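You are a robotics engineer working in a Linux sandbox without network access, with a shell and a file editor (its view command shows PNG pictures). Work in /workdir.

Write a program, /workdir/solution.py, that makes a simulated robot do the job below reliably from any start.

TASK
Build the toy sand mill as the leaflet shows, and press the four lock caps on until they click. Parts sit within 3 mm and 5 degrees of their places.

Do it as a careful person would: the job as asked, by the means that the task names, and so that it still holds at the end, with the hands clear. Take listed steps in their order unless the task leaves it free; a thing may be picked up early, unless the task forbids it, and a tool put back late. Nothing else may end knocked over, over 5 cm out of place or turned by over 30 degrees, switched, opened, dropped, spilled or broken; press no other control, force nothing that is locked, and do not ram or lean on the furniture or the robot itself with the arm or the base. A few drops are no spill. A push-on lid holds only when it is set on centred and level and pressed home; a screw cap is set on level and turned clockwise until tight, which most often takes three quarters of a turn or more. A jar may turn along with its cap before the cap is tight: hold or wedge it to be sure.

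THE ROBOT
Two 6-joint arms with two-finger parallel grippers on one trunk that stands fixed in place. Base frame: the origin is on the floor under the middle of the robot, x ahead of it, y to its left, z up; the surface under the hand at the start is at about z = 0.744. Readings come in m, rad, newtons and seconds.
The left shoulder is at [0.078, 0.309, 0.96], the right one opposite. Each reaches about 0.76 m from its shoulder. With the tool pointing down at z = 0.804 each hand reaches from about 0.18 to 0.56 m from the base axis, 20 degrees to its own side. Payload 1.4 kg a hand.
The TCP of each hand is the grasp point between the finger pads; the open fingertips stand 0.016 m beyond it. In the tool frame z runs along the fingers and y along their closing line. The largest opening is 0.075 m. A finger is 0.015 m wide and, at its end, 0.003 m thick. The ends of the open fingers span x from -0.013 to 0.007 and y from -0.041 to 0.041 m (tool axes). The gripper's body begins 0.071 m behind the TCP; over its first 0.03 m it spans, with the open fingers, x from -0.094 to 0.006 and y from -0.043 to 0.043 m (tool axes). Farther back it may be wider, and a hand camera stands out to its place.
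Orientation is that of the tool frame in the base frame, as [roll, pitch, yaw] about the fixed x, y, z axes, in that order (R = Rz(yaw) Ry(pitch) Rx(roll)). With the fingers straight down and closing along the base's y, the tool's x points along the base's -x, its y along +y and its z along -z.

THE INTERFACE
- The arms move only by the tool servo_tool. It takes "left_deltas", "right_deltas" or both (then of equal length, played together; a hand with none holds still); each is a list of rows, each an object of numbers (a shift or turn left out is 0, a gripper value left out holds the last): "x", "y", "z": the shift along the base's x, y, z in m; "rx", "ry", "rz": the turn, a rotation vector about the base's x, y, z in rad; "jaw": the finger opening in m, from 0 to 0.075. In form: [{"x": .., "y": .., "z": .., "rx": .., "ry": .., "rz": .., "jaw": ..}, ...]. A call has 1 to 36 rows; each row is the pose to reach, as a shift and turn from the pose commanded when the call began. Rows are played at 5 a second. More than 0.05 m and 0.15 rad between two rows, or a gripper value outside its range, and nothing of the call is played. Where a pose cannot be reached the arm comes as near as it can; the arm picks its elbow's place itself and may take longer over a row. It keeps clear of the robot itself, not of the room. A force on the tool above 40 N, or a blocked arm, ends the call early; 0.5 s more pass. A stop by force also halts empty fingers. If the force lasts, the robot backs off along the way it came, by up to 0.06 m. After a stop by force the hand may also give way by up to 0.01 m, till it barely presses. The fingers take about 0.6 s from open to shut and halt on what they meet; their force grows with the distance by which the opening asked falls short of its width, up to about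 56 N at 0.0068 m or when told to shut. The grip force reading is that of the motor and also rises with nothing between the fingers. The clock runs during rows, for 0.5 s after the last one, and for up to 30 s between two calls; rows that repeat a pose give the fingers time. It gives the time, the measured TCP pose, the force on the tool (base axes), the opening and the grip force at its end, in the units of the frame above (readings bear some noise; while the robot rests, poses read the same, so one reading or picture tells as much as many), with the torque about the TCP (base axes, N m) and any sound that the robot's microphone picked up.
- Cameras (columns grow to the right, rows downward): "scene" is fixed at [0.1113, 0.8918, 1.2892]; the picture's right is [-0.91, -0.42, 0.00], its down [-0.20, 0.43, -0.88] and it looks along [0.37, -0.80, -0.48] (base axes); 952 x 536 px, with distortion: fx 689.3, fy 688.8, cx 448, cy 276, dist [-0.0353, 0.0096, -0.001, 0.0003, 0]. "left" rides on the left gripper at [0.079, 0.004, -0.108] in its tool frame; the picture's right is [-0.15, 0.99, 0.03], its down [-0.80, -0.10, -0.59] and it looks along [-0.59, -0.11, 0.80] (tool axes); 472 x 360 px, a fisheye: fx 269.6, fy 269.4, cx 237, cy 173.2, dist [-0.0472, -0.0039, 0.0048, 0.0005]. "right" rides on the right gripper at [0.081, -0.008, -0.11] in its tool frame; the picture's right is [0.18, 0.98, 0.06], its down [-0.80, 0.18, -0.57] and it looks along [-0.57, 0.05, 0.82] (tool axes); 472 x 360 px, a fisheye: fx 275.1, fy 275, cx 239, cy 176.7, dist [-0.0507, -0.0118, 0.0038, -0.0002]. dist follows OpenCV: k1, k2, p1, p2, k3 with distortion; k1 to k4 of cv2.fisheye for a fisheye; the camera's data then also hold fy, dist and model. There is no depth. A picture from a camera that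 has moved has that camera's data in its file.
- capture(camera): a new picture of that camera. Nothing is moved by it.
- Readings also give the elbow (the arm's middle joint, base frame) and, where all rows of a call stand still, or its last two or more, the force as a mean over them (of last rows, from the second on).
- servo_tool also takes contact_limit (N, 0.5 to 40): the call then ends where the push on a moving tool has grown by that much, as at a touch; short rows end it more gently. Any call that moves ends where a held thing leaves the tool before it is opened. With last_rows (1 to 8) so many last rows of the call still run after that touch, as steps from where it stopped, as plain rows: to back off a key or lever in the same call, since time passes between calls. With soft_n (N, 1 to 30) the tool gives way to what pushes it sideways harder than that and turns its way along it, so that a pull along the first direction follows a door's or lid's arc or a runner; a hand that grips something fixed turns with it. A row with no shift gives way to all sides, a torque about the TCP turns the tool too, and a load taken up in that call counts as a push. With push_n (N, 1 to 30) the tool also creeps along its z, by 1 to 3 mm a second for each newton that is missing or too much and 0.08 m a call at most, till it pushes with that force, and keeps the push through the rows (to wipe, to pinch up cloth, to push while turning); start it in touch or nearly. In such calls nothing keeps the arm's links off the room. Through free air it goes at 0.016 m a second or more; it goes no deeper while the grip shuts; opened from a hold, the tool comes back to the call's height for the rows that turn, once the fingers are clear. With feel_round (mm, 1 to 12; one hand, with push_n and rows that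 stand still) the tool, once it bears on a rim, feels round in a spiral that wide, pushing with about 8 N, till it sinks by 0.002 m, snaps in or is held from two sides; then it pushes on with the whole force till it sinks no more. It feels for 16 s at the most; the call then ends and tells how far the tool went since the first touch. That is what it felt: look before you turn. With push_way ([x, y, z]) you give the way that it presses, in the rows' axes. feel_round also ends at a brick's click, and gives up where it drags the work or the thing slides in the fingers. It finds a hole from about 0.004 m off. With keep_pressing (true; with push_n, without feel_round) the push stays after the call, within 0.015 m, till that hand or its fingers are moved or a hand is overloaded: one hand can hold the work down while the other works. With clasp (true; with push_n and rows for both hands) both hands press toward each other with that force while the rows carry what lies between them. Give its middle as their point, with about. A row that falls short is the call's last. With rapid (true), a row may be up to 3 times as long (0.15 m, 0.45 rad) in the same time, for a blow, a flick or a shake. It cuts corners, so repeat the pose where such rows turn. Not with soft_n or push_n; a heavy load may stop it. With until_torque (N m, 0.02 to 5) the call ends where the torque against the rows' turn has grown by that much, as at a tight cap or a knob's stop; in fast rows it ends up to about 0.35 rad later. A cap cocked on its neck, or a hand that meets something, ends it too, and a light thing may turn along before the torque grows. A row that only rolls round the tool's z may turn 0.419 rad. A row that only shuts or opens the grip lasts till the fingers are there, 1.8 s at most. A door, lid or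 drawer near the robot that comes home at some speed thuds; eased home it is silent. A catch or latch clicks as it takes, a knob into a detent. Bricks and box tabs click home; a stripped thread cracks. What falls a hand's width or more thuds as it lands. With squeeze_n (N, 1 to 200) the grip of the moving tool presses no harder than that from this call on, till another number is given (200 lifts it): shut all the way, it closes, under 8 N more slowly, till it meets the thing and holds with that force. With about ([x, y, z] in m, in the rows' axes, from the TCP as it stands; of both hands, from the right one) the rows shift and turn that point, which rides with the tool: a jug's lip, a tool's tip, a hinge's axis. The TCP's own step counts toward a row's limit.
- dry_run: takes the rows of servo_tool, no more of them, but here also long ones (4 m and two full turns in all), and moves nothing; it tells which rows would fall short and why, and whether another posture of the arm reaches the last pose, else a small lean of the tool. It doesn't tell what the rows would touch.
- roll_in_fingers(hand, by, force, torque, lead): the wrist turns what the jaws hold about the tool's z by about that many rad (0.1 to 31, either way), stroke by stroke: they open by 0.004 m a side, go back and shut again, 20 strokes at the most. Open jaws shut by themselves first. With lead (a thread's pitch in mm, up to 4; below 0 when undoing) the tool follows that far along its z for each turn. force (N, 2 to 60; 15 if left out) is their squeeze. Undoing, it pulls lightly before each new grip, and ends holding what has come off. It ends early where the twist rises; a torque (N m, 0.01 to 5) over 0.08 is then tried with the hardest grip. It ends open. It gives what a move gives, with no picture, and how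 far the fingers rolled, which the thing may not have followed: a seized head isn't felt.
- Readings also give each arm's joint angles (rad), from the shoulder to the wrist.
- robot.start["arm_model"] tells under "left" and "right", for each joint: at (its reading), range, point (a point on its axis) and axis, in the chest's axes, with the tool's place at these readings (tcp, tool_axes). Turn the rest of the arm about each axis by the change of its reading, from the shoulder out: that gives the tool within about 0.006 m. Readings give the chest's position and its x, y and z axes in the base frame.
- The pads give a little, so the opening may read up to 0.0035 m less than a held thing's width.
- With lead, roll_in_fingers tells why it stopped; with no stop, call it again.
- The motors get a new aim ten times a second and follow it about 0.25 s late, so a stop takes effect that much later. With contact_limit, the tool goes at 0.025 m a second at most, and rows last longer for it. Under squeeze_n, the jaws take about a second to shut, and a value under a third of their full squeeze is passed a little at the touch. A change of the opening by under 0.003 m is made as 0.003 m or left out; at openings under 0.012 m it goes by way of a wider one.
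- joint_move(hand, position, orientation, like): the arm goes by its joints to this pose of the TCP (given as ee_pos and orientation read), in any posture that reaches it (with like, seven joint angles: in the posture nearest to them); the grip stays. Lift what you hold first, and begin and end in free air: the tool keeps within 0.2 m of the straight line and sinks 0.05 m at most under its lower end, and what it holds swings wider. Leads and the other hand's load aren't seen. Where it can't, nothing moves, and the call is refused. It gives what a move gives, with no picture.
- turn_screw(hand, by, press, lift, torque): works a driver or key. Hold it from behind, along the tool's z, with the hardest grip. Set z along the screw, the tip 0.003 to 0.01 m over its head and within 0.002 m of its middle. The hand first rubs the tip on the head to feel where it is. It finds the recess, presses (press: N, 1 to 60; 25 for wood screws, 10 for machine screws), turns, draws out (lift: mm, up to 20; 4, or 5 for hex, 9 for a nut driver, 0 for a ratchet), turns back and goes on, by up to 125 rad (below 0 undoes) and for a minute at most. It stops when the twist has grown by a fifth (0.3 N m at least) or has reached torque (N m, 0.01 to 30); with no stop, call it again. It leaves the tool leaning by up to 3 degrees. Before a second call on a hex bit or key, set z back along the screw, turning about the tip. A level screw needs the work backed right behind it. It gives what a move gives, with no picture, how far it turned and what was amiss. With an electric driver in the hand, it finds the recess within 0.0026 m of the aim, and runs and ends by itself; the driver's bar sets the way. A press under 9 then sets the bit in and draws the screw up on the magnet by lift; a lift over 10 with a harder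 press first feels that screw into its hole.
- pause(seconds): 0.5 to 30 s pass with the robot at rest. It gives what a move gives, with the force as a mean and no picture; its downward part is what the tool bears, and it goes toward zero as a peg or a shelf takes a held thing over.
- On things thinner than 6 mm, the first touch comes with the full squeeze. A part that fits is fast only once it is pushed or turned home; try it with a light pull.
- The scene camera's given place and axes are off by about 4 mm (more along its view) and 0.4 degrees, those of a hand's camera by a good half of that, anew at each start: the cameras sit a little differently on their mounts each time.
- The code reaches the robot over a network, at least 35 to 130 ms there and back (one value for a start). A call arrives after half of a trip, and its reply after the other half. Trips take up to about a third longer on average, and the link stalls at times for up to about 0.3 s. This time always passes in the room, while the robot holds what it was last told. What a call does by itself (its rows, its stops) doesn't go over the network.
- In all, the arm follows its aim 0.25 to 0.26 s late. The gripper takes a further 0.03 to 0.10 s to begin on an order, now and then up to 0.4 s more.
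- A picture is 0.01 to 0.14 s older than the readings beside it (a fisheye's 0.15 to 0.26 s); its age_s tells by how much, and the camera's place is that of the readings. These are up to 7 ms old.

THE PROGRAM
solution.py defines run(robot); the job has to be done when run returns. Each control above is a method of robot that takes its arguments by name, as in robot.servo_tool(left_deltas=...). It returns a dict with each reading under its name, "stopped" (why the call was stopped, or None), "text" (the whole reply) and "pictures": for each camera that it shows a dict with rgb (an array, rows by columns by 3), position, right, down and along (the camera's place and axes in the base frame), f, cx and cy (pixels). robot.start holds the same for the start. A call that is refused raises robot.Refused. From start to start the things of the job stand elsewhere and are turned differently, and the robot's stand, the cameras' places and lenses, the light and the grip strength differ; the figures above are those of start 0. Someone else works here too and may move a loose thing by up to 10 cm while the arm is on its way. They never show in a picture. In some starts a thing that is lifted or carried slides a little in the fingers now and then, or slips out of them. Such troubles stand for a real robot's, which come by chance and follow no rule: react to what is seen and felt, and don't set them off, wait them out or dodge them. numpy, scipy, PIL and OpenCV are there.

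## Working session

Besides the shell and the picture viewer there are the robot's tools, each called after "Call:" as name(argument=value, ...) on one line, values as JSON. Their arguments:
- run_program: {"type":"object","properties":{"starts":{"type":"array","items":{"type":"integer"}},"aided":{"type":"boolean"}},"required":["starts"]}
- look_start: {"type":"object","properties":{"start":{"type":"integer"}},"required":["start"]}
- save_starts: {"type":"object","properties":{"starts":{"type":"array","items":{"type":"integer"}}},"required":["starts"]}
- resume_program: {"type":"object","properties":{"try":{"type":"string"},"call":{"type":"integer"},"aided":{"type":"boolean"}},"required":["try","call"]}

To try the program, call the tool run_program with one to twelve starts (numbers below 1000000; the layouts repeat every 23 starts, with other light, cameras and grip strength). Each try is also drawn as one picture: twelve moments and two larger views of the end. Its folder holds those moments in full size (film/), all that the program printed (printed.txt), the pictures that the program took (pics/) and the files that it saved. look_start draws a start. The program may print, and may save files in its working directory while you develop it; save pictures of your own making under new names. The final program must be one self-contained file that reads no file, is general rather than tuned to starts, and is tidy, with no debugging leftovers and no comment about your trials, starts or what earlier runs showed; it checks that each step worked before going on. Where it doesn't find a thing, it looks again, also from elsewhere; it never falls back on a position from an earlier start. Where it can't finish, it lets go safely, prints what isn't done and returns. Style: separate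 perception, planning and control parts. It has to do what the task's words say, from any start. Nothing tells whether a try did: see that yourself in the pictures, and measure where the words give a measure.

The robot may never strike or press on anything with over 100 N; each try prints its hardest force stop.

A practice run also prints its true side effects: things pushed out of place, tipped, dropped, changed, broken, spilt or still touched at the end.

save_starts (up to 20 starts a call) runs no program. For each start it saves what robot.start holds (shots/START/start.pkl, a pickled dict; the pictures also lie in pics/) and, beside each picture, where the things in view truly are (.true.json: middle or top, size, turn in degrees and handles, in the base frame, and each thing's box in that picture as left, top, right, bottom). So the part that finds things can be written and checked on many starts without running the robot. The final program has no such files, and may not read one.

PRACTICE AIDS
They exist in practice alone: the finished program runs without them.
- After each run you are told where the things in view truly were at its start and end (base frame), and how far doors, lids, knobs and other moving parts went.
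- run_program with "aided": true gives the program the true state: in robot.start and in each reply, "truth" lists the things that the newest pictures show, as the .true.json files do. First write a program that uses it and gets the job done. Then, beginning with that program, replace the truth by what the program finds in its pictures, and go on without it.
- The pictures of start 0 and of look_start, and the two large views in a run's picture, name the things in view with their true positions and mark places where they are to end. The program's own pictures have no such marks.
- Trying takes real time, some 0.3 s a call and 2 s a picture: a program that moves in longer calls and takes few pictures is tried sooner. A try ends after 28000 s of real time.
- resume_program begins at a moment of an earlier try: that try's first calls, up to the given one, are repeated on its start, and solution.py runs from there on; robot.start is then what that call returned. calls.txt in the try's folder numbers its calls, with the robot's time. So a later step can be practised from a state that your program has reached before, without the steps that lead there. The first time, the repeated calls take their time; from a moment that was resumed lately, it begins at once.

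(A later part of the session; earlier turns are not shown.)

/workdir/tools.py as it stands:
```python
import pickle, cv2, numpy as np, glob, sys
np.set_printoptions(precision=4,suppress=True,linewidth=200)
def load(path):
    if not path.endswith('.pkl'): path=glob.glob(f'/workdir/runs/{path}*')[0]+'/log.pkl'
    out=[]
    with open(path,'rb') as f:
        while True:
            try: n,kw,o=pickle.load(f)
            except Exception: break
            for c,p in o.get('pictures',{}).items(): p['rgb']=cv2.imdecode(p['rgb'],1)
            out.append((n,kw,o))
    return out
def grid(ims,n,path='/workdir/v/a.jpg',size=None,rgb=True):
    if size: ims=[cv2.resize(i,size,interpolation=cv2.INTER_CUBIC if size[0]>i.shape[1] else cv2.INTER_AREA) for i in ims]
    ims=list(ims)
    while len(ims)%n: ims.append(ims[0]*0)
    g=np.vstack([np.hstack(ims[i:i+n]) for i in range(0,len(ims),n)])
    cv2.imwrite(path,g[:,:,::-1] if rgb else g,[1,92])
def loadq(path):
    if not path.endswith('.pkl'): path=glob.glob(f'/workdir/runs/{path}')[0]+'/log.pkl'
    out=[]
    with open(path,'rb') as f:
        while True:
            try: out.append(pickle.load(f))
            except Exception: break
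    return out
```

```bash
cd /workdir && cat src/f_control.py src/g_task.py
```

```text
# ======================================================================================
# Control: moving soft, sticky arms
# ======================================================================================

class Setback(Exception):
    """Something didn't go as planned."""


class Arm:
    """Moves one arm. Each joint's command leads it by the lag that its friction causes, which is learnt."""

    STIFFNESS = np.array([80.0, 80.0, 80.0, 10.0, 10.0, 10.0])
    LAG_PER_TORQUE = np.array([0, 2.1, 2.1, 5, 5, 0]) * 0.001
    SCATTER = np.array([2, 2.4, 3.2, 3.1, 3.1, 2.7]) * 0.001

    def __init__(self, rig, hand):
        self.rig, self.hand, self.model = rig, hand, rig.world.arms[hand]
        self.kin, start = self.model.kin, rig.robot.start
        self.commanded, self.joints = read_pose(start, hand), self.kin.joints(start)
        self.friction, self.bias, self.lessons = np.array([8, 6, 8, 13, 14, 14]) * 0.001, np.zeros(6), np.zeros(6)
        self.way, self.stuck, self.gripping = np.zeros(6), np.zeros(6), False
        self.read(start)

    def read(self, reply):
        joints = self.kin.joints(reply)
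        travel = joints - self.joints
        self.way = np.clip(self.way + np.sign(travel) * np.maximum(np.abs(travel) - 0.001, 0) / 0.002, -1, 1)
        self.joints, self.gap = joints, reply[self.hand + "_finger_gap"]
        self.force = np.array(reply.get(self.hand + "_mean force") or reply[self.hand + "_force"])
        return Posture(joints, self.way, self.gap, self.gripping)

    @property
    def tool(self):
        return self.model.tool(self.joints, self.way).T

    def lead(self, q, way):
        return self.bias + way * (self.friction + self.LAG_PER_TORQUE * np.abs(self.model.weight_torques(q)))

    def play(self, aims, jaw=None, **options):
        """Command these joint angles in turn."""
        poses, last = [self.commanded], self.kin.inverse(self.commanded)
        for aim in np.clip(aims, self.kin.LOW, self.kin.HIGH):
            step = difference(self.kin.forward(aim), poses[-1])
            count = int(max(np.linalg.norm(step[:3]) / 0.044, np.linalg.norm(step[3:]) / 0.135)) + 1
            poses += [self.kin.forward(q) for q in np.linspace(last, aim, count + 1)[1:]]
            last = aim
        for first in range(1, len(poses), 36):
            batch = poses[first:first + 36]
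            rows = [dict(zip(("x", "y", "z", "rx", "ry", "rz"), difference(T, self.commanded).tolist())) for T in batch]
            if jaw is not None and not self.gripping:
                rows = [dict(row, jaw=float(min(jaw, WIDEST))) for row in rows]
            reply = self.rig.robot.servo_tool(**{self.hand + "_deltas": rows}, **options)
            self.rig.read(reply)
            self.commanded = read_pose(reply, self.hand) if reply["stopped"] else batch[-1]
            if reply["stopped"]:
                raise Setback(reply["stopped"])

    def follow(self, path, jaw=None, free=True):
        """Take the joints along these angles. A move through free air teaches the friction."""
        aims, way, turned_at, last = [], np.zeros(6), self.joints, self.joints
        for q in path:
            new_way = np.where(np.abs(q - last) > 1e-5, np.sign(q - last), way)
            turned_at, way = np.where(new_way != way, last, turned_at), new_way
            aims += [last + 0.8 * self.lead(last, way)] * (not aims) + [q + self.lead(q, way)]
            last = q
        begin = self.joints
        self.play(aims[:-1] + [aims[-1] + self.stuck * (self.stuck * way > 0)] * 2, jaw)
        still = free * (np.abs(last - begin) > 0.001) * (np.abs(self.joints - begin) < 0.4 * np.abs(last - begin))
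        self.stuck = still * way * np.clip(self.stuck * way + 0.6 * self.SCATTER, 0.6 * self.SCATTER, 0.008)
        taught = free * (np.abs(last - turned_at) > 0.012)
        self.lessons += taught
        lesson = taught * np.clip(last - self.joints, -0.01, 0.01) * np.maximum(1 / (self.lessons + 3), 0.1)
        self.bias, self.friction = self.bias + lesson, self.friction + 0.7 * lesson * way

    def travel_to(self, q, jaw=None):
        """Go to these joint angles over everything, and ease in at the end."""
        path = [self.joints] + route(self.rig.world, self.hand, q, max(self.gap, jaw or 0))
        first = [path[0] + share * (path[1] - path[0]) for share in (0.15, 0.45)] * (len(path) > 2)
        self.follow(first + path[1:-1] + [q + share * (path[-2] - q) for share in (0.45, 0.15, 0)], jaw)

    def travel(self, T, jaw=None):
        self.travel_to(self.model.joints_for(T), jaw)

    def glide(self, T, pace=0.008, free=True):
        """Go straight and slowly to a near pose."""
        start, step = self.tool, difference(T, self.tool)
        count = int(max(np.linalg.norm(step[:3]) / pace, np.linalg.norm(step[3:]) / 0.04)) + 2
        path = [self.model.joints_for(moved(start, step * share)) for share in np.linspace(0, 1, count + 1)]
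        end = self.model.joints_for(T, np.sign(path[-1] - path[-2]))
        blend = np.linspace(self.joints - path[0], end - path[-1], count + 1)
        self.follow((path + blend)[1:], free=free)

    def miss(self, T, focus):
        """Shift of a point on the tool, and turn, that are still needed to reach a pose."""
        return difference(T @ pose(focus), self.tool @ pose(focus))

    def nudge(self, T, focus, weights, free=True):
        """A small, exact move. Every joint that moves adds scatter, so only the joints that pay are used."""
        error, best = self.miss(T, focus), (np.inf, None)
        J = self.kin.jacobian(self.joints, focus) * weights[:, None]
        noise = (J ** 2).sum(0) * self.SCATTER ** 2
        for used in map(np.array, itertools.product((0, 1), repeat=6)):
            solve = np.linalg.solve((J * used).T @ (J * used) + 1e-5 * np.eye(6), (J * used).T)
            rest = J @ solve @ (error * weights) - error * weights
            if used.any():
                best = min(best, (rest @ rest + noise @ used, solve), key=lambda b: b[0])
        start, q = self.kin.forward(self.joints) @ pose(focus), self.joints
        for _ in range(3):
            q = q + best[1] @ (difference(moved(start, error), self.kin.forward(q) @ pose(focus)) * weights)
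        if self.kin.slack(q) < 0.03 or np.abs(q - self.joints).max() > 0.3:
            q = self.model.joints_for(T)
        self.follow(np.linspace(self.joints, q, int(np.linalg.norm(error[:3]) / 0.004) + 3)[1:], free=free)

    def settle(self, T, focus, weights, tolerance):
        """Nudge until the weighted miss is within the tolerance."""
        for _ in range(4):
            if np.linalg.norm(self.miss(T, focus) * weights) < tolerance:
                break
            self.nudge(T, focus, weights)
            dbg("     settle", self.miss(T, focus) * 1000)  # dev

    def press(self, force, focus, sink):
        """Press down through a point on the tool, and ease off. The force is plumb once that has sunk this far."""
        q = self.kin.inverse(shifted(self.kin.forward(self.joints), -sink * EZ))
        twist = -force * self.kin.jacobian(self.model.corrected(q, self.way)[0], focus)[2] / self.STIFFNESS
        twists = np.outer([0.25, 0.5, 0.75, 1, 1, 1, 1, 0.6, 0.3, 0.1], twist)
        self.play([q + twist + self.lead(q, 0.7 * np.tanh(twist / 0.01)) for twist in twists])

    def grip(self):
        self.play([self.joints + self.bias] * 5, 0.0)
        self.gripping = True

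    def open(self, opening):
        self.gripping = False
        self.play([self.joints + self.bias] * 3, opening)


class Rig:
    """The robot's arms and cameras, tied to the world model."""

    def __init__(self, robot):
        self.robot, self.world, self.clicks = robot, World(robot.start), 0
        self.arms = {hand: Arm(self, hand) for hand in HANDS}
        self.read(robot.start)

    def read(self, reply):
        self.world.advance({hand: arm.read(reply) for hand, arm in self.arms.items()})
        self.clicks += str(reply.get("heard")).count("click")

    def snap(self, camera):
        return Picture(camera, self.robot.capture(camera=camera)["pictures"][camera], self.world.postures)


# ======================================================================================
# The job: looking around
# ======================================================================================

class Scout:
    """Takes the cameras where they are needed, with one arm over the table at a time."""

    # Azimuth toward the robot's middle, reach, tilt and height of the tool.
    SURVEY = ((0.1, 0.26, 0.1, 0.24), (0.75, 0.28, 0.15, 0.24), (0.65, 0.42, 0.6, 0.24), (0.1, 0.4, 0.6, 0.24),
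              (-0.5, 0.38, 0.5, 0.24))
    SEARCH = [(azimuth, reach, tilt, 0.29) for azimuth in (-1.0, -0.45, 0.1, 0.65, 1.1)
              for reach, tilt in ((0.22, 0.2), (0.44, 0.65))][:-1]
    PARKED = (-1.45, 0.2, 0.15, 0.27)

    def __init__(self, rig):
        self.rig, self.world = rig, rig.world
        self.parked, self.free_spots = set(), np.zeros((0, 3))

    def lookout(self, hand, azimuth, reach, tilt, height):
        yaw = rot(EZ * azimuth * (-1 if hand == "left" else 1))
        position = self.rig.arms[hand].kin.origin * [1, 1, 0] + yaw @ [reach, 0, self.world.table_height + height]
        return pose(position, yaw @ rot(EY * (math.pi - tilt)))

    def go(self, hand, lookout):
        arm = self.rig.arms[hand]
        arm.travel_to(arm.kin.inverse(self.lookout(hand, *lookout)), WIDEST)

    def park(self, hand):
        if hand not in self.parked:
            self.go(hand, self.PARKED)
            self.parked.add(hand)

    def take_arm(self, hand):
        self.park(HANDS[hand == "left"])
        self.parked.discard(hand)
        return self.rig.arms[hand]

    def snap_from(self, hand, lookout):
        self.take_arm(hand)
        self.go(hand, lookout)
        return self.rig.snap(hand)

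    def survey(self):
        """Map the table and calibrate the arms."""
        world, rig = self.world, self.rig
        pictures = [Picture(hand, rig.robot.start["pictures"][hand], world.postures) for hand in HANDS]
        for lookouts in (self.SURVEY, self.SEARCH):
            pictures += [self.snap_from(hand, lookout) for hand in HANDS for lookout in lookouts]
            self.park(HANDS[-1])
            pictures.insert(0, rig.snap("scene"))
            make_map(world, pictures)
            for picture in pictures: dbg_picture(rig, picture, [])  # dev
            if world.base.known:
                self.free_spots = Finder(world, pictures).table_top()
                return

    def search(self, parts):
        """Look for lost parts from ever more places, beginning near where they last were."""
        world = self.world
        last = world.where(parts[0])[:2, 3]

        def detour(hand, lookout):
            return np.linalg.norm(apply(self.lookout(hand, *lookout), [-0.05, 0, 0.3])[:2] - last) + 0.1 * (hand in self.parked)

        lookouts, pictures = [(hand, lookout) for hand in HANDS for lookout in self.SEARCH], []
        while lookouts and not all(part.known for part in parts):
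            lookouts.sort(key=lambda choice: -detour(*choice))
            new = [self.snap_from(*lookouts.pop())] + [self.rig.snap("scene") for _ in range(len(pictures) < 4)]
            for picture in new:
                world.observe(picture)
            pictures += new
            finder = Finder(world, pictures)
            for part in parts:
                if not part.known and finder.find(part, LEANS[part.kind], 0.8 if len(pictures) < 4 else 0.62):
                    for picture in pictures:
                        world.observe(picture, [part])
            for picture in new: dbg_picture(self.rig, picture, parts)  # dev
        dbg("   searched", [(p.kind, p.known, world.where(p)[:3, 3] * 1000, round(world.where(p)[2, 2], 2)) for p in parts])  # dev

    def watch(self, cameras, parts):
        """Update the world from new pictures, and make sure that these parts are there."""
        pictures = [self.rig.snap(camera) for camera in cameras]
        lost = next(track(self.world, pictures, parts), None)
        for picture in pictures: dbg_picture(self.rig, picture, parts)  # dev
        if lost is not None:
            lost.known = False
            raise Setback(f"the {NAMES[lost.kind]} isn't where it was")


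# ======================================================================================
# The job: building
# ======================================================================================

class Builder:
    """Works through the leaflet, one checked move at a time."""

    MOST_MOVES, MOST_TRIES = 60, 9
    SEATED = 0.0025, math.radians(4)
    DITHER = np.array([(0, 0, 0), (0, 0, 0), (0, 1, 0), (0, -1, 0), (1, 0, 0), (-1, 0, 0)]) * 0.0012
    FORCES = {"cap": (6, 14, 22, 30, 36), "short": (5, 10), "tall": (5, 10), "deck": (4, 8)}

    def __init__(self, robot):
        self.rig = Rig(robot)
        self.world, self.scout = self.rig.world, Scout(self.rig)
        self.seats, self.tries = leaflet(self.world.base), collections.Counter()
        self.low_arm, self.picked_at, self.regrip = None, None, False

    def build(self):
        for _ in range(self.MOST_MOVES):
            try:
                self.back_off()
                dbg_checkpoint(self)  # dev
                seat = self.next_seat()
                move = self.plan(seat) if seat is not None and self.tries[seat] < self.MOST_TRIES else None
                if move is None:
                    return
                dbg_move(self, move)  # dev
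                self.tries[seat] += 1
                self.carry_out(move, seat)
            except (Setback, self.rig.robot.Refused) as setback:
                print("Setback:", setback)
                dbg("SETBACK", setback)  # dev

    def next_seat(self):
        """The first empty seat, after a search for whatever is missing to fill it."""
        lost = [part for part in self.world.parts if part.built and not part.known]
        if lost:
            self.scout.search(lost)
        for seat in self.seats:
            if seat.part in lost:
                seat.part.built, seat.part = False, None
        seat = next((seat for seat in self.seats if seat.part is None), None)
        lost = [part for part in self.world.parts if seat and part.kind == seat.kind and not part.known]
        if lost:
            self.scout.search(lost)
        return seat if self.world.base.known else None

    def plan(self, seat):
        world = self.world
        poses = {part: world.where(part) for part in world.known()}
        parts = [part for part in poses if part.holder in HANDS] or [p for p in poses if p.kind == seat.kind and not p.built]
        moves = [Planner(world, part, poses, self.scout.free_spots).to_seat(seat.actual(world), self.regrip) for part in parts]
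        self.regrip = False
        return min(filter(None, moves), key=lambda move: (move.part.holder is None, move.cost), default=None)

    def carry_out(self, move, seat):
        turn = inverse(seat.actual(self.world)) @ move.goal
        arm = self.scout.take_arm(move.hand)
        if move.part.holder != move.hand:
            self.pick(arm, move.part, move.hold)
        if move.final:
            self.fit(arm, move.part, seat, turn)
        else:
            self.set_down(arm, move.part, move.goal)

    def back_off(self):
        """After a setback: drop the belief in a grip that is gone, and rise clear of the work."""
        for hand, arm in self.rig.arms.items():
            part = self.world.held(hand)
            if part is not None and arm.gap < 0.0004:
                part.known = False
            if arm.gripping and self.world.held(hand) is None:
                arm.open(arm.gap + RELEASE_SLACK)
        arm, self.low_arm = self.low_arm, None
        if arm is not None:
            arm.glide(shifted(arm.tool, 0.04 * EZ), free=False)

    def pick(self, arm, part, hold):
        world, focus = self.world, 0.01 * EZ
        target = lambda lift: shifted(world.where(part) @ hold.T, lift * EZ)
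        planned = target(0)
        arm.travel(target(0.045), hold.width + PICK_SLACK)
        self.scout.watch([arm.hand], [part])
        if np.linalg.norm(difference(target(0), planned) * [1, 1, 1, 0.05, 0.05, 0.05]) > 0.008:
            raise Setback(f"the {NAMES[part.kind]} has moved")
        self.low_arm = arm
        arm.glide(target(0.002))
        self.scout.watch([arm.hand], [part])
        dbg("   seen", arm.miss(target(0), focus) * 1000)  # dev
        if np.linalg.norm(arm.miss(target(0), focus)[:3]) > 0.012:
            raise Setback(f"the fingers don't get to the {NAMES[part.kind]}")
        arm.settle(target(0), focus, np.array([1, 1, 1.3, 0.04, 0.04, 0.03]), 0.0016)
        T, self.picked_at = world.where(part), arm.tool
        arm.grip()
        dbg("   gap %.1f of %.1f" % (arm.gap * 1000, hold.width * 1000))  # dev
        if arm.gap < 0.0004 or abs(arm.gap + PAD_GIVE - hold.width) > 0.004:
            raise Setback(f"the fingers missed the {NAMES[part.kind]}")
        across = arm.tool[:3, 1]
        world.attach(part, arm.hand, shifted(T, across * (across @ (arm.tool - T @ hold.T)[:3, 3])), pivot=focus)
        arm.glide(shifted(arm.tool, 0.03 * EZ), free=False)
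        self.low_arm = None
        before = part.node.guess().T  # dev
        self.scout.watch([arm.hand, "scene"], [part])
        dbg("   in hand", difference(part.node.guess().T, before) * 1000, "gap %.1f" % (arm.gap * 1000))  # dev

    def set_down(self, arm, part, goal):
        world, target = self.world, goal @ inverse(part.node.guess().T)
        arm.travel(shifted(target, 0.025 * EZ))
        self.low_arm = arm
        arm.glide(shifted(target, -0.001 * EZ), 0.005, free=False)
        T = world.where(part)
        arm.open(arm.gap + RELEASE_SLACK)
        world.lay(part, pose(T[:3, 3], goal[:3, :3]))
        self.back_off()
        self.scout.watch([arm.hand], [part])

    def fit(self, arm, part, seat, turn):
        """Put the held part into its seat, let go, and see that it sits there."""
        world, name = self.world, NAMES[part.kind]
        watched = [part, world.base] + [below.part for below, _ in seat.anchors]
        watch = lambda: self.scout.watch([arm.hand, "scene"], watched)
        target = lambda offset: seat.actual(world) @ pose(offset) @ turn @ inverse(part.node.guess().T)
        arm.travel(target((seat.entry + 0.025) * EZ))
        planned = target(0 * EZ)
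        for dither in self.DITHER:
            watch()
            if np.linalg.norm(difference(target(0 * EZ), planned) * [1, 1, 1, 0.06, 0.06, 0.06]) > 0.008:
                raise Setback(f"the {name} or its seat has shifted")
            self.low_arm = arm
            if self.insert(arm, part, seat, lambda lift: target(dither + lift * EZ), watch):
                break
            arm.glide(shifted(arm.tool, 0.018 * EZ), free=False)
            self.shake(watched)
        else:
            self.regrip = True
            raise Setback(f"the {name} doesn't go in")
        T = world.where(part)
        arm.open(arm.gap + PAD_GIVE + RELEASE_SLACK)
        world.attach(part, world.base, T, 2.0)
        self.shake(watched)
        self.back_off()
        watch()
        dbg("   RESULT", difference(world.where(part), seat.nominal(world) @ turn) * 1000, np.array(seat.offset(world, part)) * [1000, 57.3]); dbg_truth(self, part)  # dev
        if np.any(np.greater(seat.offset(world, part), self.SEATED)):
            raise Setback(f"the {name} doesn't sit right")
        seat.part, part.built = part, True

    def insert(self, arm, part, seat, target, watch):
        """Line the part up just over its seat, lower it and press. Tells whether it went home."""
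        focus = part.node.guess().T[:3, 3]
        weights = np.array([1, 1, 0.3, 0.03, 0.03, 0.005 if part.kind in ROUND else 0.04])
        hover, clicks = seat.entry + 0.003, self.rig.clicks
        arm.glide(target(hover + 0.001))
        for _ in range(4):
            arm.settle(target(hover), focus, weights, 0.0009)
            watch()
            dbg("   seen", arm.miss(target(hover), focus) * 1000)  # dev
            if np.linalg.norm(arm.miss(target(hover), focus) * weights) < 0.0012:
                break
        arm.nudge(target(0), focus, weights, free=False)
        dbg("   in", arm.miss(target(0), focus) * 1000, arm.force)  # dev
        height = lambda: -arm.miss(target(0), focus)[2]
        for force in self.FORCES.get(part.kind, (3,)):
            if np.linalg.norm(arm.miss(target(0), focus)[:2]) > 0.004 or (force > 6 and height() > seat.entry - 0.003):
                return False
            arm.press(force, focus, np.clip(height(), 0, 0.004))
            dbg("   push", force, arm.miss(target(0), focus) * 1000, arm.force)  # dev
            if self.rig.clicks > clicks or (part.kind != "cap" and height() < 0.002):
                return True
        return height() < 0.0035

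    @staticmethod
    def shake(parts):
        """Parts that have touched each other may have moved a little."""
        for part in set(parts):
            part.node.loosen(part.play() * (0.25 if part.holder is None else 0.5))
```

```bash
cd /workdir && cat src/x_*.py ed.py d.sh
```

```text
np.set_printoptions(precision=1, suppress=True, linewidth=200)
def dbg(*a): print(*a, flush=True, file=DBG)
def dbg_picture(rig, pic, watched):
    w = rig.world; now = w.postures; w.postures = pic.postures; cam, th = w.view(pic); w.postures = now
    B = [(kd, inverse(pic.camera) @ cam @ T if kd in KIT else T, s) for kd, T, s in w.bodies(th)]
    ol = Outline(pic, B, range(len(B))); k = 2; im = cv2.resize(pic.rgb, None, fx=k, fy=k, interpolation=cv2.INTER_CUBIC)
    for p in ol.pixel: cv2.circle(im, tuple(((p + .5) * k * 16 - 8).astype(int).tolist()), 12, (0, 255, 255), -1, cv2.LINE_AA, 4)
    rig.npic = getattr(rig, 'npic', 0) + 1; os.makedirs('o', exist_ok=True)
    if pic.name == 'scene' and watched:
        im = cv2.getRectSubPix(im, (944, 720), tuple(map(float, 2 * pic.locate(w.where(watched[0])[None, :3, 3])[0])))
    cv2.imwrite('o/%03d.jpg' % rig.npic, im[:, :, ::-1], [1, 85])
    dbg('      pic', rig.npic, pic.name, ' '.join('%s %d/%.2f' % (p.kind, *pic.matches.get(p, (0, 0))) for p in dict.fromkeys(watched)))
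def dbg_move(b, m):
    t = b.world.where(m.part) @ m.hold.T
    dbg('MOVE', m.part.kind, m.hand, 'tilt %.0f' % np.degrees(np.arctan2(-t[2, 0], -t[2, 2])), 'width %.0f' % (m.hold.width * 1000), 'final' if m.final else 'relay', 'cost %.1f' % m.cost, b.world.where(m.part)[:3, 3] * 1000, '->', m.goal[:3, 3] * 1000, 'call', b.rig.robot.n - 1, 'wall %.0f cpu %.0f' % (time.time() - b.rig.robot.t0, time.process_time()))
def dbg_truth(b, part):
    th = b.rig.robot.out.get('truth')
    if not th: return
    base = [t for t in th if t['name'] == 'mill base']; c = b.world.where(part)[:3, 3]
    own = sorted((t for t in th if t['name'] == NAMES[part.kind]), key=lambda t: np.linalg.norm(t['centre'][:2] - c[:2]))
    if base and own:
        B = pose(base[0]['centre'][:2] + [base[0]['foot_top_z'][0]], rot(EZ * np.radians(base[0]['yaw']))); t = own[0]
        dbg('   TRUTH', apply(inverse(B), t['centre']) * 1000 / b.world.scale, 'z', (np.array(t['foot_top_z']) - B[2, 3]) * 1000 / b.world.scale, 'yaw', wrap(t['yaw'] - base[0]['yaw'], 180), 'tilt', t['tilt'], 'base', base[0]['centre'], base[0]['yaw'])
def dbg_checkpoint(b):
    r = b.rig.robot; b.rig.robot = None; os.makedirs('ck', exist_ok=True)
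    class P(pickle.Pickler):
        def persistent_id(self, o):
            if isinstance(o, Shape): return 'S' + [k for k, v in SHAPES.items() if v is o][0]
            if isinstance(o, type) and globals().get(o.__name__) is o: return 'C' + o.__name__
    with open('ck/%d.pkl' % (r.n - 1), 'wb') as f: P(f).dump(b)
    b.rig.robot = r
def load_checkpoint(path):
    class U(pickle.Unpickler):
        def persistent_load(self, k): return SHAPES[k[1:]] if k[0] == 'S' else globals()[k[1:]]
    return U(open(path, 'rb')).load()

import pickle, time, os, sys, threading, faulthandler
class Logged:
    """Development wrapper that records each call and kills a run that hangs."""
    LIMIT = 3000
    def __init__(self, robot):
        self.r = robot; self.start = robot.start; self.Refused = robot.Refused
        self.f = open('log.pkl', 'wb'); self.n = 0; self.t0 = self.last = time.time()
        self.put('start', {}, robot.start)
        threading.Thread(target=self.dog, daemon=True).start()
    def dog(self):
        while time.time() - self.last < 300 and time.time() - self.t0 < self.LIMIT + 120: time.sleep(2)
        print('WATCHDOG', flush=True); faulthandler.dump_traceback(open('hang.txt', 'w')); os._exit(3)
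    def put(self, name, kw, out):
        o = dict(out); o['pictures'] = {c: dict(p, rgb=cv2.imencode('.png', p['rgb'])[1]) for c, p in (out.get('pictures') or {}).items()}
        pickle.dump((name, kw, o), self.f); self.f.flush(); self.n += 1
    def __getattr__(self, name):
        fn = getattr(self.r, name)
        def call(**kw):
            if time.time() - self.t0 > self.LIMIT: raise SystemError('time limit of the dev run')
            t = time.time(); out = fn(**kw); out['wall'] = time.time() - t; self.last = time.time()
            self.put(name, kw, out); self.out = out
            odd = [l for l in out['text'].split('\n') if not l.startswith(('left_', 'right_', 'chest ', 'time:', 'left joints allow', 'right joints allow', 'taken'))]
            if odd and name != 'capture' and 'DBG' in globals(): dbg('      !!', self.n - 1, odd)
            return out
        return call
def run(robot):
    global DBG
    DBG = open('dbg.txt', 'w')
    robot = Logged(robot)
    try:
        if robot.start['time'] > 0:
            path = open('/workdir/resume.txt').read().strip()
            b = load_checkpoint(path); b.rig.robot = robot; robot.n += int(os.path.basename(path)[:-4]); b.rig.read(robot.start)
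        else:
            b = Builder(robot); b.scout.survey()
            dbg('missing', [p.kind for p in b.world.parts if not p.known], 'scale %.4f' % b.world.scale)
        b.build()
        for h in HANDS: b.scout.park(h)
        dbg('DONE' if all(s.part for s in b.seats) else 'NOT DONE')
    except Exception:
        import traceback; dbg(traceback.format_exc()); print('crash')
    dbg('END wall %.0f cpu %.0f' % (time.time() - robot.t0, time.process_time()))
def sub(path,a,b,n=1):
    path='/workdir/src/'+path
    s=open(path).read();assert s.count(a)>=1,(path,a);assert n==0 or s.count(a)==1,('many',a);open(path,'w').write(s.replace(a,b))
def between(path,a,b,new):
    """Replace from the start of a up to (not including) b; b None = to the end."""
    path='/workdir/src/'+path
    s=open(path).read();i=s.index(a);j=len(s) if b is None else s.index(b,i+1);open(path,'w').write(s[:i]+new+s[j:])
#!/bin/bash
# d.sh run [grep -v pattern]
grep -Ev "${2:-^$}" runs/$1*/dbg.txt | sed 's/  */ /g' | cut -c1-${W:-190}
```

View /workdir/start0/pics/000_scene.png

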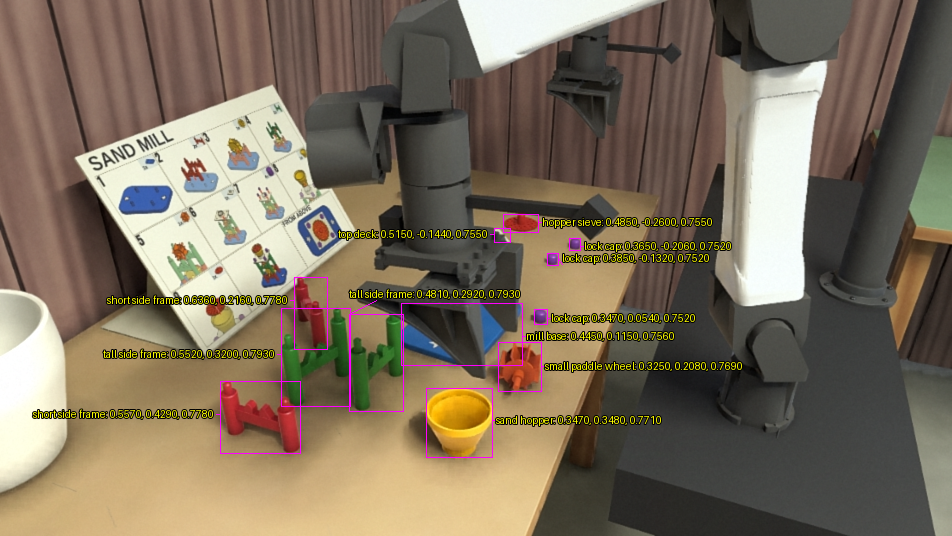

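```bash
cd /workdir; cat t15.py; cat lib.py; ls runs
```

```text
from lib import *
def mkworld(l,dx=0,dy=0):
    st=pickle.load(open(f'shots/0/start.pkl','rb'));w=World(st)
    w.advance({h:Posture(w.arms[h].kin.joints(st),np.zeros(6),0.075,False) for h in HANDS})
    parts,z,s=truth_parts(LAY[l]);w.x[w.size_index]=s-1;w.x[w.table.index[2]]=z-0.742
    for k,T in parts: w.lay([p for p in w.parts if p.kind==k and not p.known][0],shifted(T,[dx,dy,0]))
    P=np.array([w.where(p)[:2,3] for p in w.parts]);lo,hi=P.min(0)-0.05,P.max(0)+0.03
    g=np.array(list(itertools.product(np.arange(lo[0],hi[0],0.03),np.arange(lo[1],hi[1],0.03))))
    return w,np.c_[g,np.minimum(g-lo,hi-g).min(1)]
def desc(m,T):
    tl=lambda t:round(np.degrees(np.arctan2(-t[2,0],-t[2,2])));a,b=tl(T@m.hold.T),tl(m.goal@m.hold.seated)
    return '%s:%s%d%s%s%s(%.0f)'%(m.part.kind[:2],m.hand[0].upper(),a,'/%d'%b if abs(a-b)>5 else '','p%d'%m.hold.cost if m.hold.cost else '',{'fit':'','relay':'>','slide':'~'}[m.action],m.cost)
def simulate(w,spots,upto=None):
    seats=leaflet(w.base);F=Foreman(w,seats);F.spots=spots;out=[]
    for seat in seats:
        for k in range(14):
            m=F.next_move(seat,False)
            if m is None: out.append(seat.kind+':NONE');break
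            out.append(desc(m,w.where(m.part)))
            if m.action=='fit': break
            g=m.goal
            if m.action=='relay' and g[2,2]>0.45 and m.part.kind in ROUND: g=pose(g[:3,3])
            w.lay(m.part,g)
        p=m.part if m and m.action=='fit' else [p for p in F.loose() if p.kind==seat.kind][0]
        w.attach(p,w.base,seat.nominal(w));p.built=True;seat.part=p
    return out
if __name__=='__main__':
  for l in map(int,sys.argv[2:]) if sys.argv[2:] else range(23):
    w,spots=mkworld(l,float(sys.argv[1]));t=time.time();out=simulate(w,spots)
    print(l,'%.0fs'%(time.time()-t),' '.join(out),flush=True)
import os
os.environ['OMP_NUM_THREADS']=os.environ['OPENBLAS_NUM_THREADS']='1'
from tools import *
import time
for f in sorted(glob.glob('/workdir/src/[a-h]_*.py')):
    if 'dev' not in f: exec(compile(open(f).read(),f,'exec'))
KIND={v:k for k,v in NAMES.items()}
LAY=pickle.load(open('/workdir/layouts.pkl','rb'));LAY[11]=LAY[34]
def truth_parts(things):
    things=[t for t in things if t['name'] in KIND]
    z=np.mean([t['centre'][2]-t['size'][2]/2 for t in things]);s=[t['size'][0] for t in things if t['name']=='mill base'][0]/0.182
    return [(KIND[t['name']],pose(t['centre'][:2]+[t['centre'][2] if 'wheel' in t['name'] else z],rot(EZ*np.radians(t['yaw'])))) for t in things],z,s
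def compare(w,lay):
    parts,z,s=truth_parts(LAY[lay%23]);A=[];B=[];Y=[]
    for p in w.known():
        T=w.where(p);t=min((t for k,t in parts if k==p.kind),key=lambda t:np.linalg.norm(t[:3,3]-T[:3,3]))
        A.append(complex(*T[:2,3]));B.append(complex(*t[:2,3]));Y.append(0 if p.kind in ROUND else np.degrees(wrap(heading(T)-heading(t),np.pi)))
    A,B=np.array(A),np.array(B);c=np.polyfit(A,B,1);e=np.abs(np.polyval(c,A)-B)*1000
    return 'missing %s dz %.1f ds %.4f gauge %.1fmm %.4f worst %.1f mm (%s) yaw %.1f'%([p.kind for p in w.parts if not p.known],(w.table_height-z)*1000,w.scale-s,np.abs((A-B).mean())*1000,abs(c[0]),e.max(),w.known()[e.argmax()].kind,np.abs(Y).max())
def overlay(w,pic,k=2):
    now=w.postures;w.postures=pic.postures;cam,th=w.view(pic);w.postures=now
    B=[(kd,inverse(pic.camera)@cam@T if kd in KIT else T,s) for kd,T,s in w.bodies(th)]
    return draw(pic,B,k)
def draw(pic,B,k=2):
    ol=Outline(pic,B,range(len(B)));im=cv2.resize(pic.rgb,None,fx=k,fy=k,interpolation=cv2.INTER_CUBIC)
    for p in ol.pixel: cv2.circle(im,tuple(((p+.5)*k*16-8).astype(int).tolist()),14,(0,255,255),-1,cv2.LINE_AA,4)
    return im
class Replay:
    """Feeds logged replies to a checkpointed builder."""
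    def __init__(s,run,call):
        import pickle
        exec(open('/workdir/src/x_dbg.py').read(),globals());globals()['DBG']=sys.stdout
        s.dir=glob.glob(f'/workdir/runs/{run}')[0];s.L=loadq(s.dir+'/log.pkl');s.b=load_checkpoint(f'{s.dir}/ck/{call}.pkl');s.n=call;s.w=s.b.world
    def next(s):
        while True:
            s.n+=1;n,kw,o=s.L[s.n]
            if n=='capture': d=o['pictures'][kw['camera']];return Picture(kw['camera'],dict(d,rgb=cv2.imdecode(d['rgb'],1)),s.w.postures)
            for h in HANDS:
                if 'jaw' in kw.get(h+'_deltas',[{}])[0]: s.b.rig.arms[h].gripping=kw[h+'_deltas'][0]['jaw']==0
            s.b.rig.read(o)
    def part(s,kind): return [p for p in s.w.parts if p.kind==kind]
003_start9
004_start0
005_start0
005_start10
005_start3
007_start0
008_start3
008_start6
009_start2
009_start3
009_start4
009_start6
009_start7
009_start9
```

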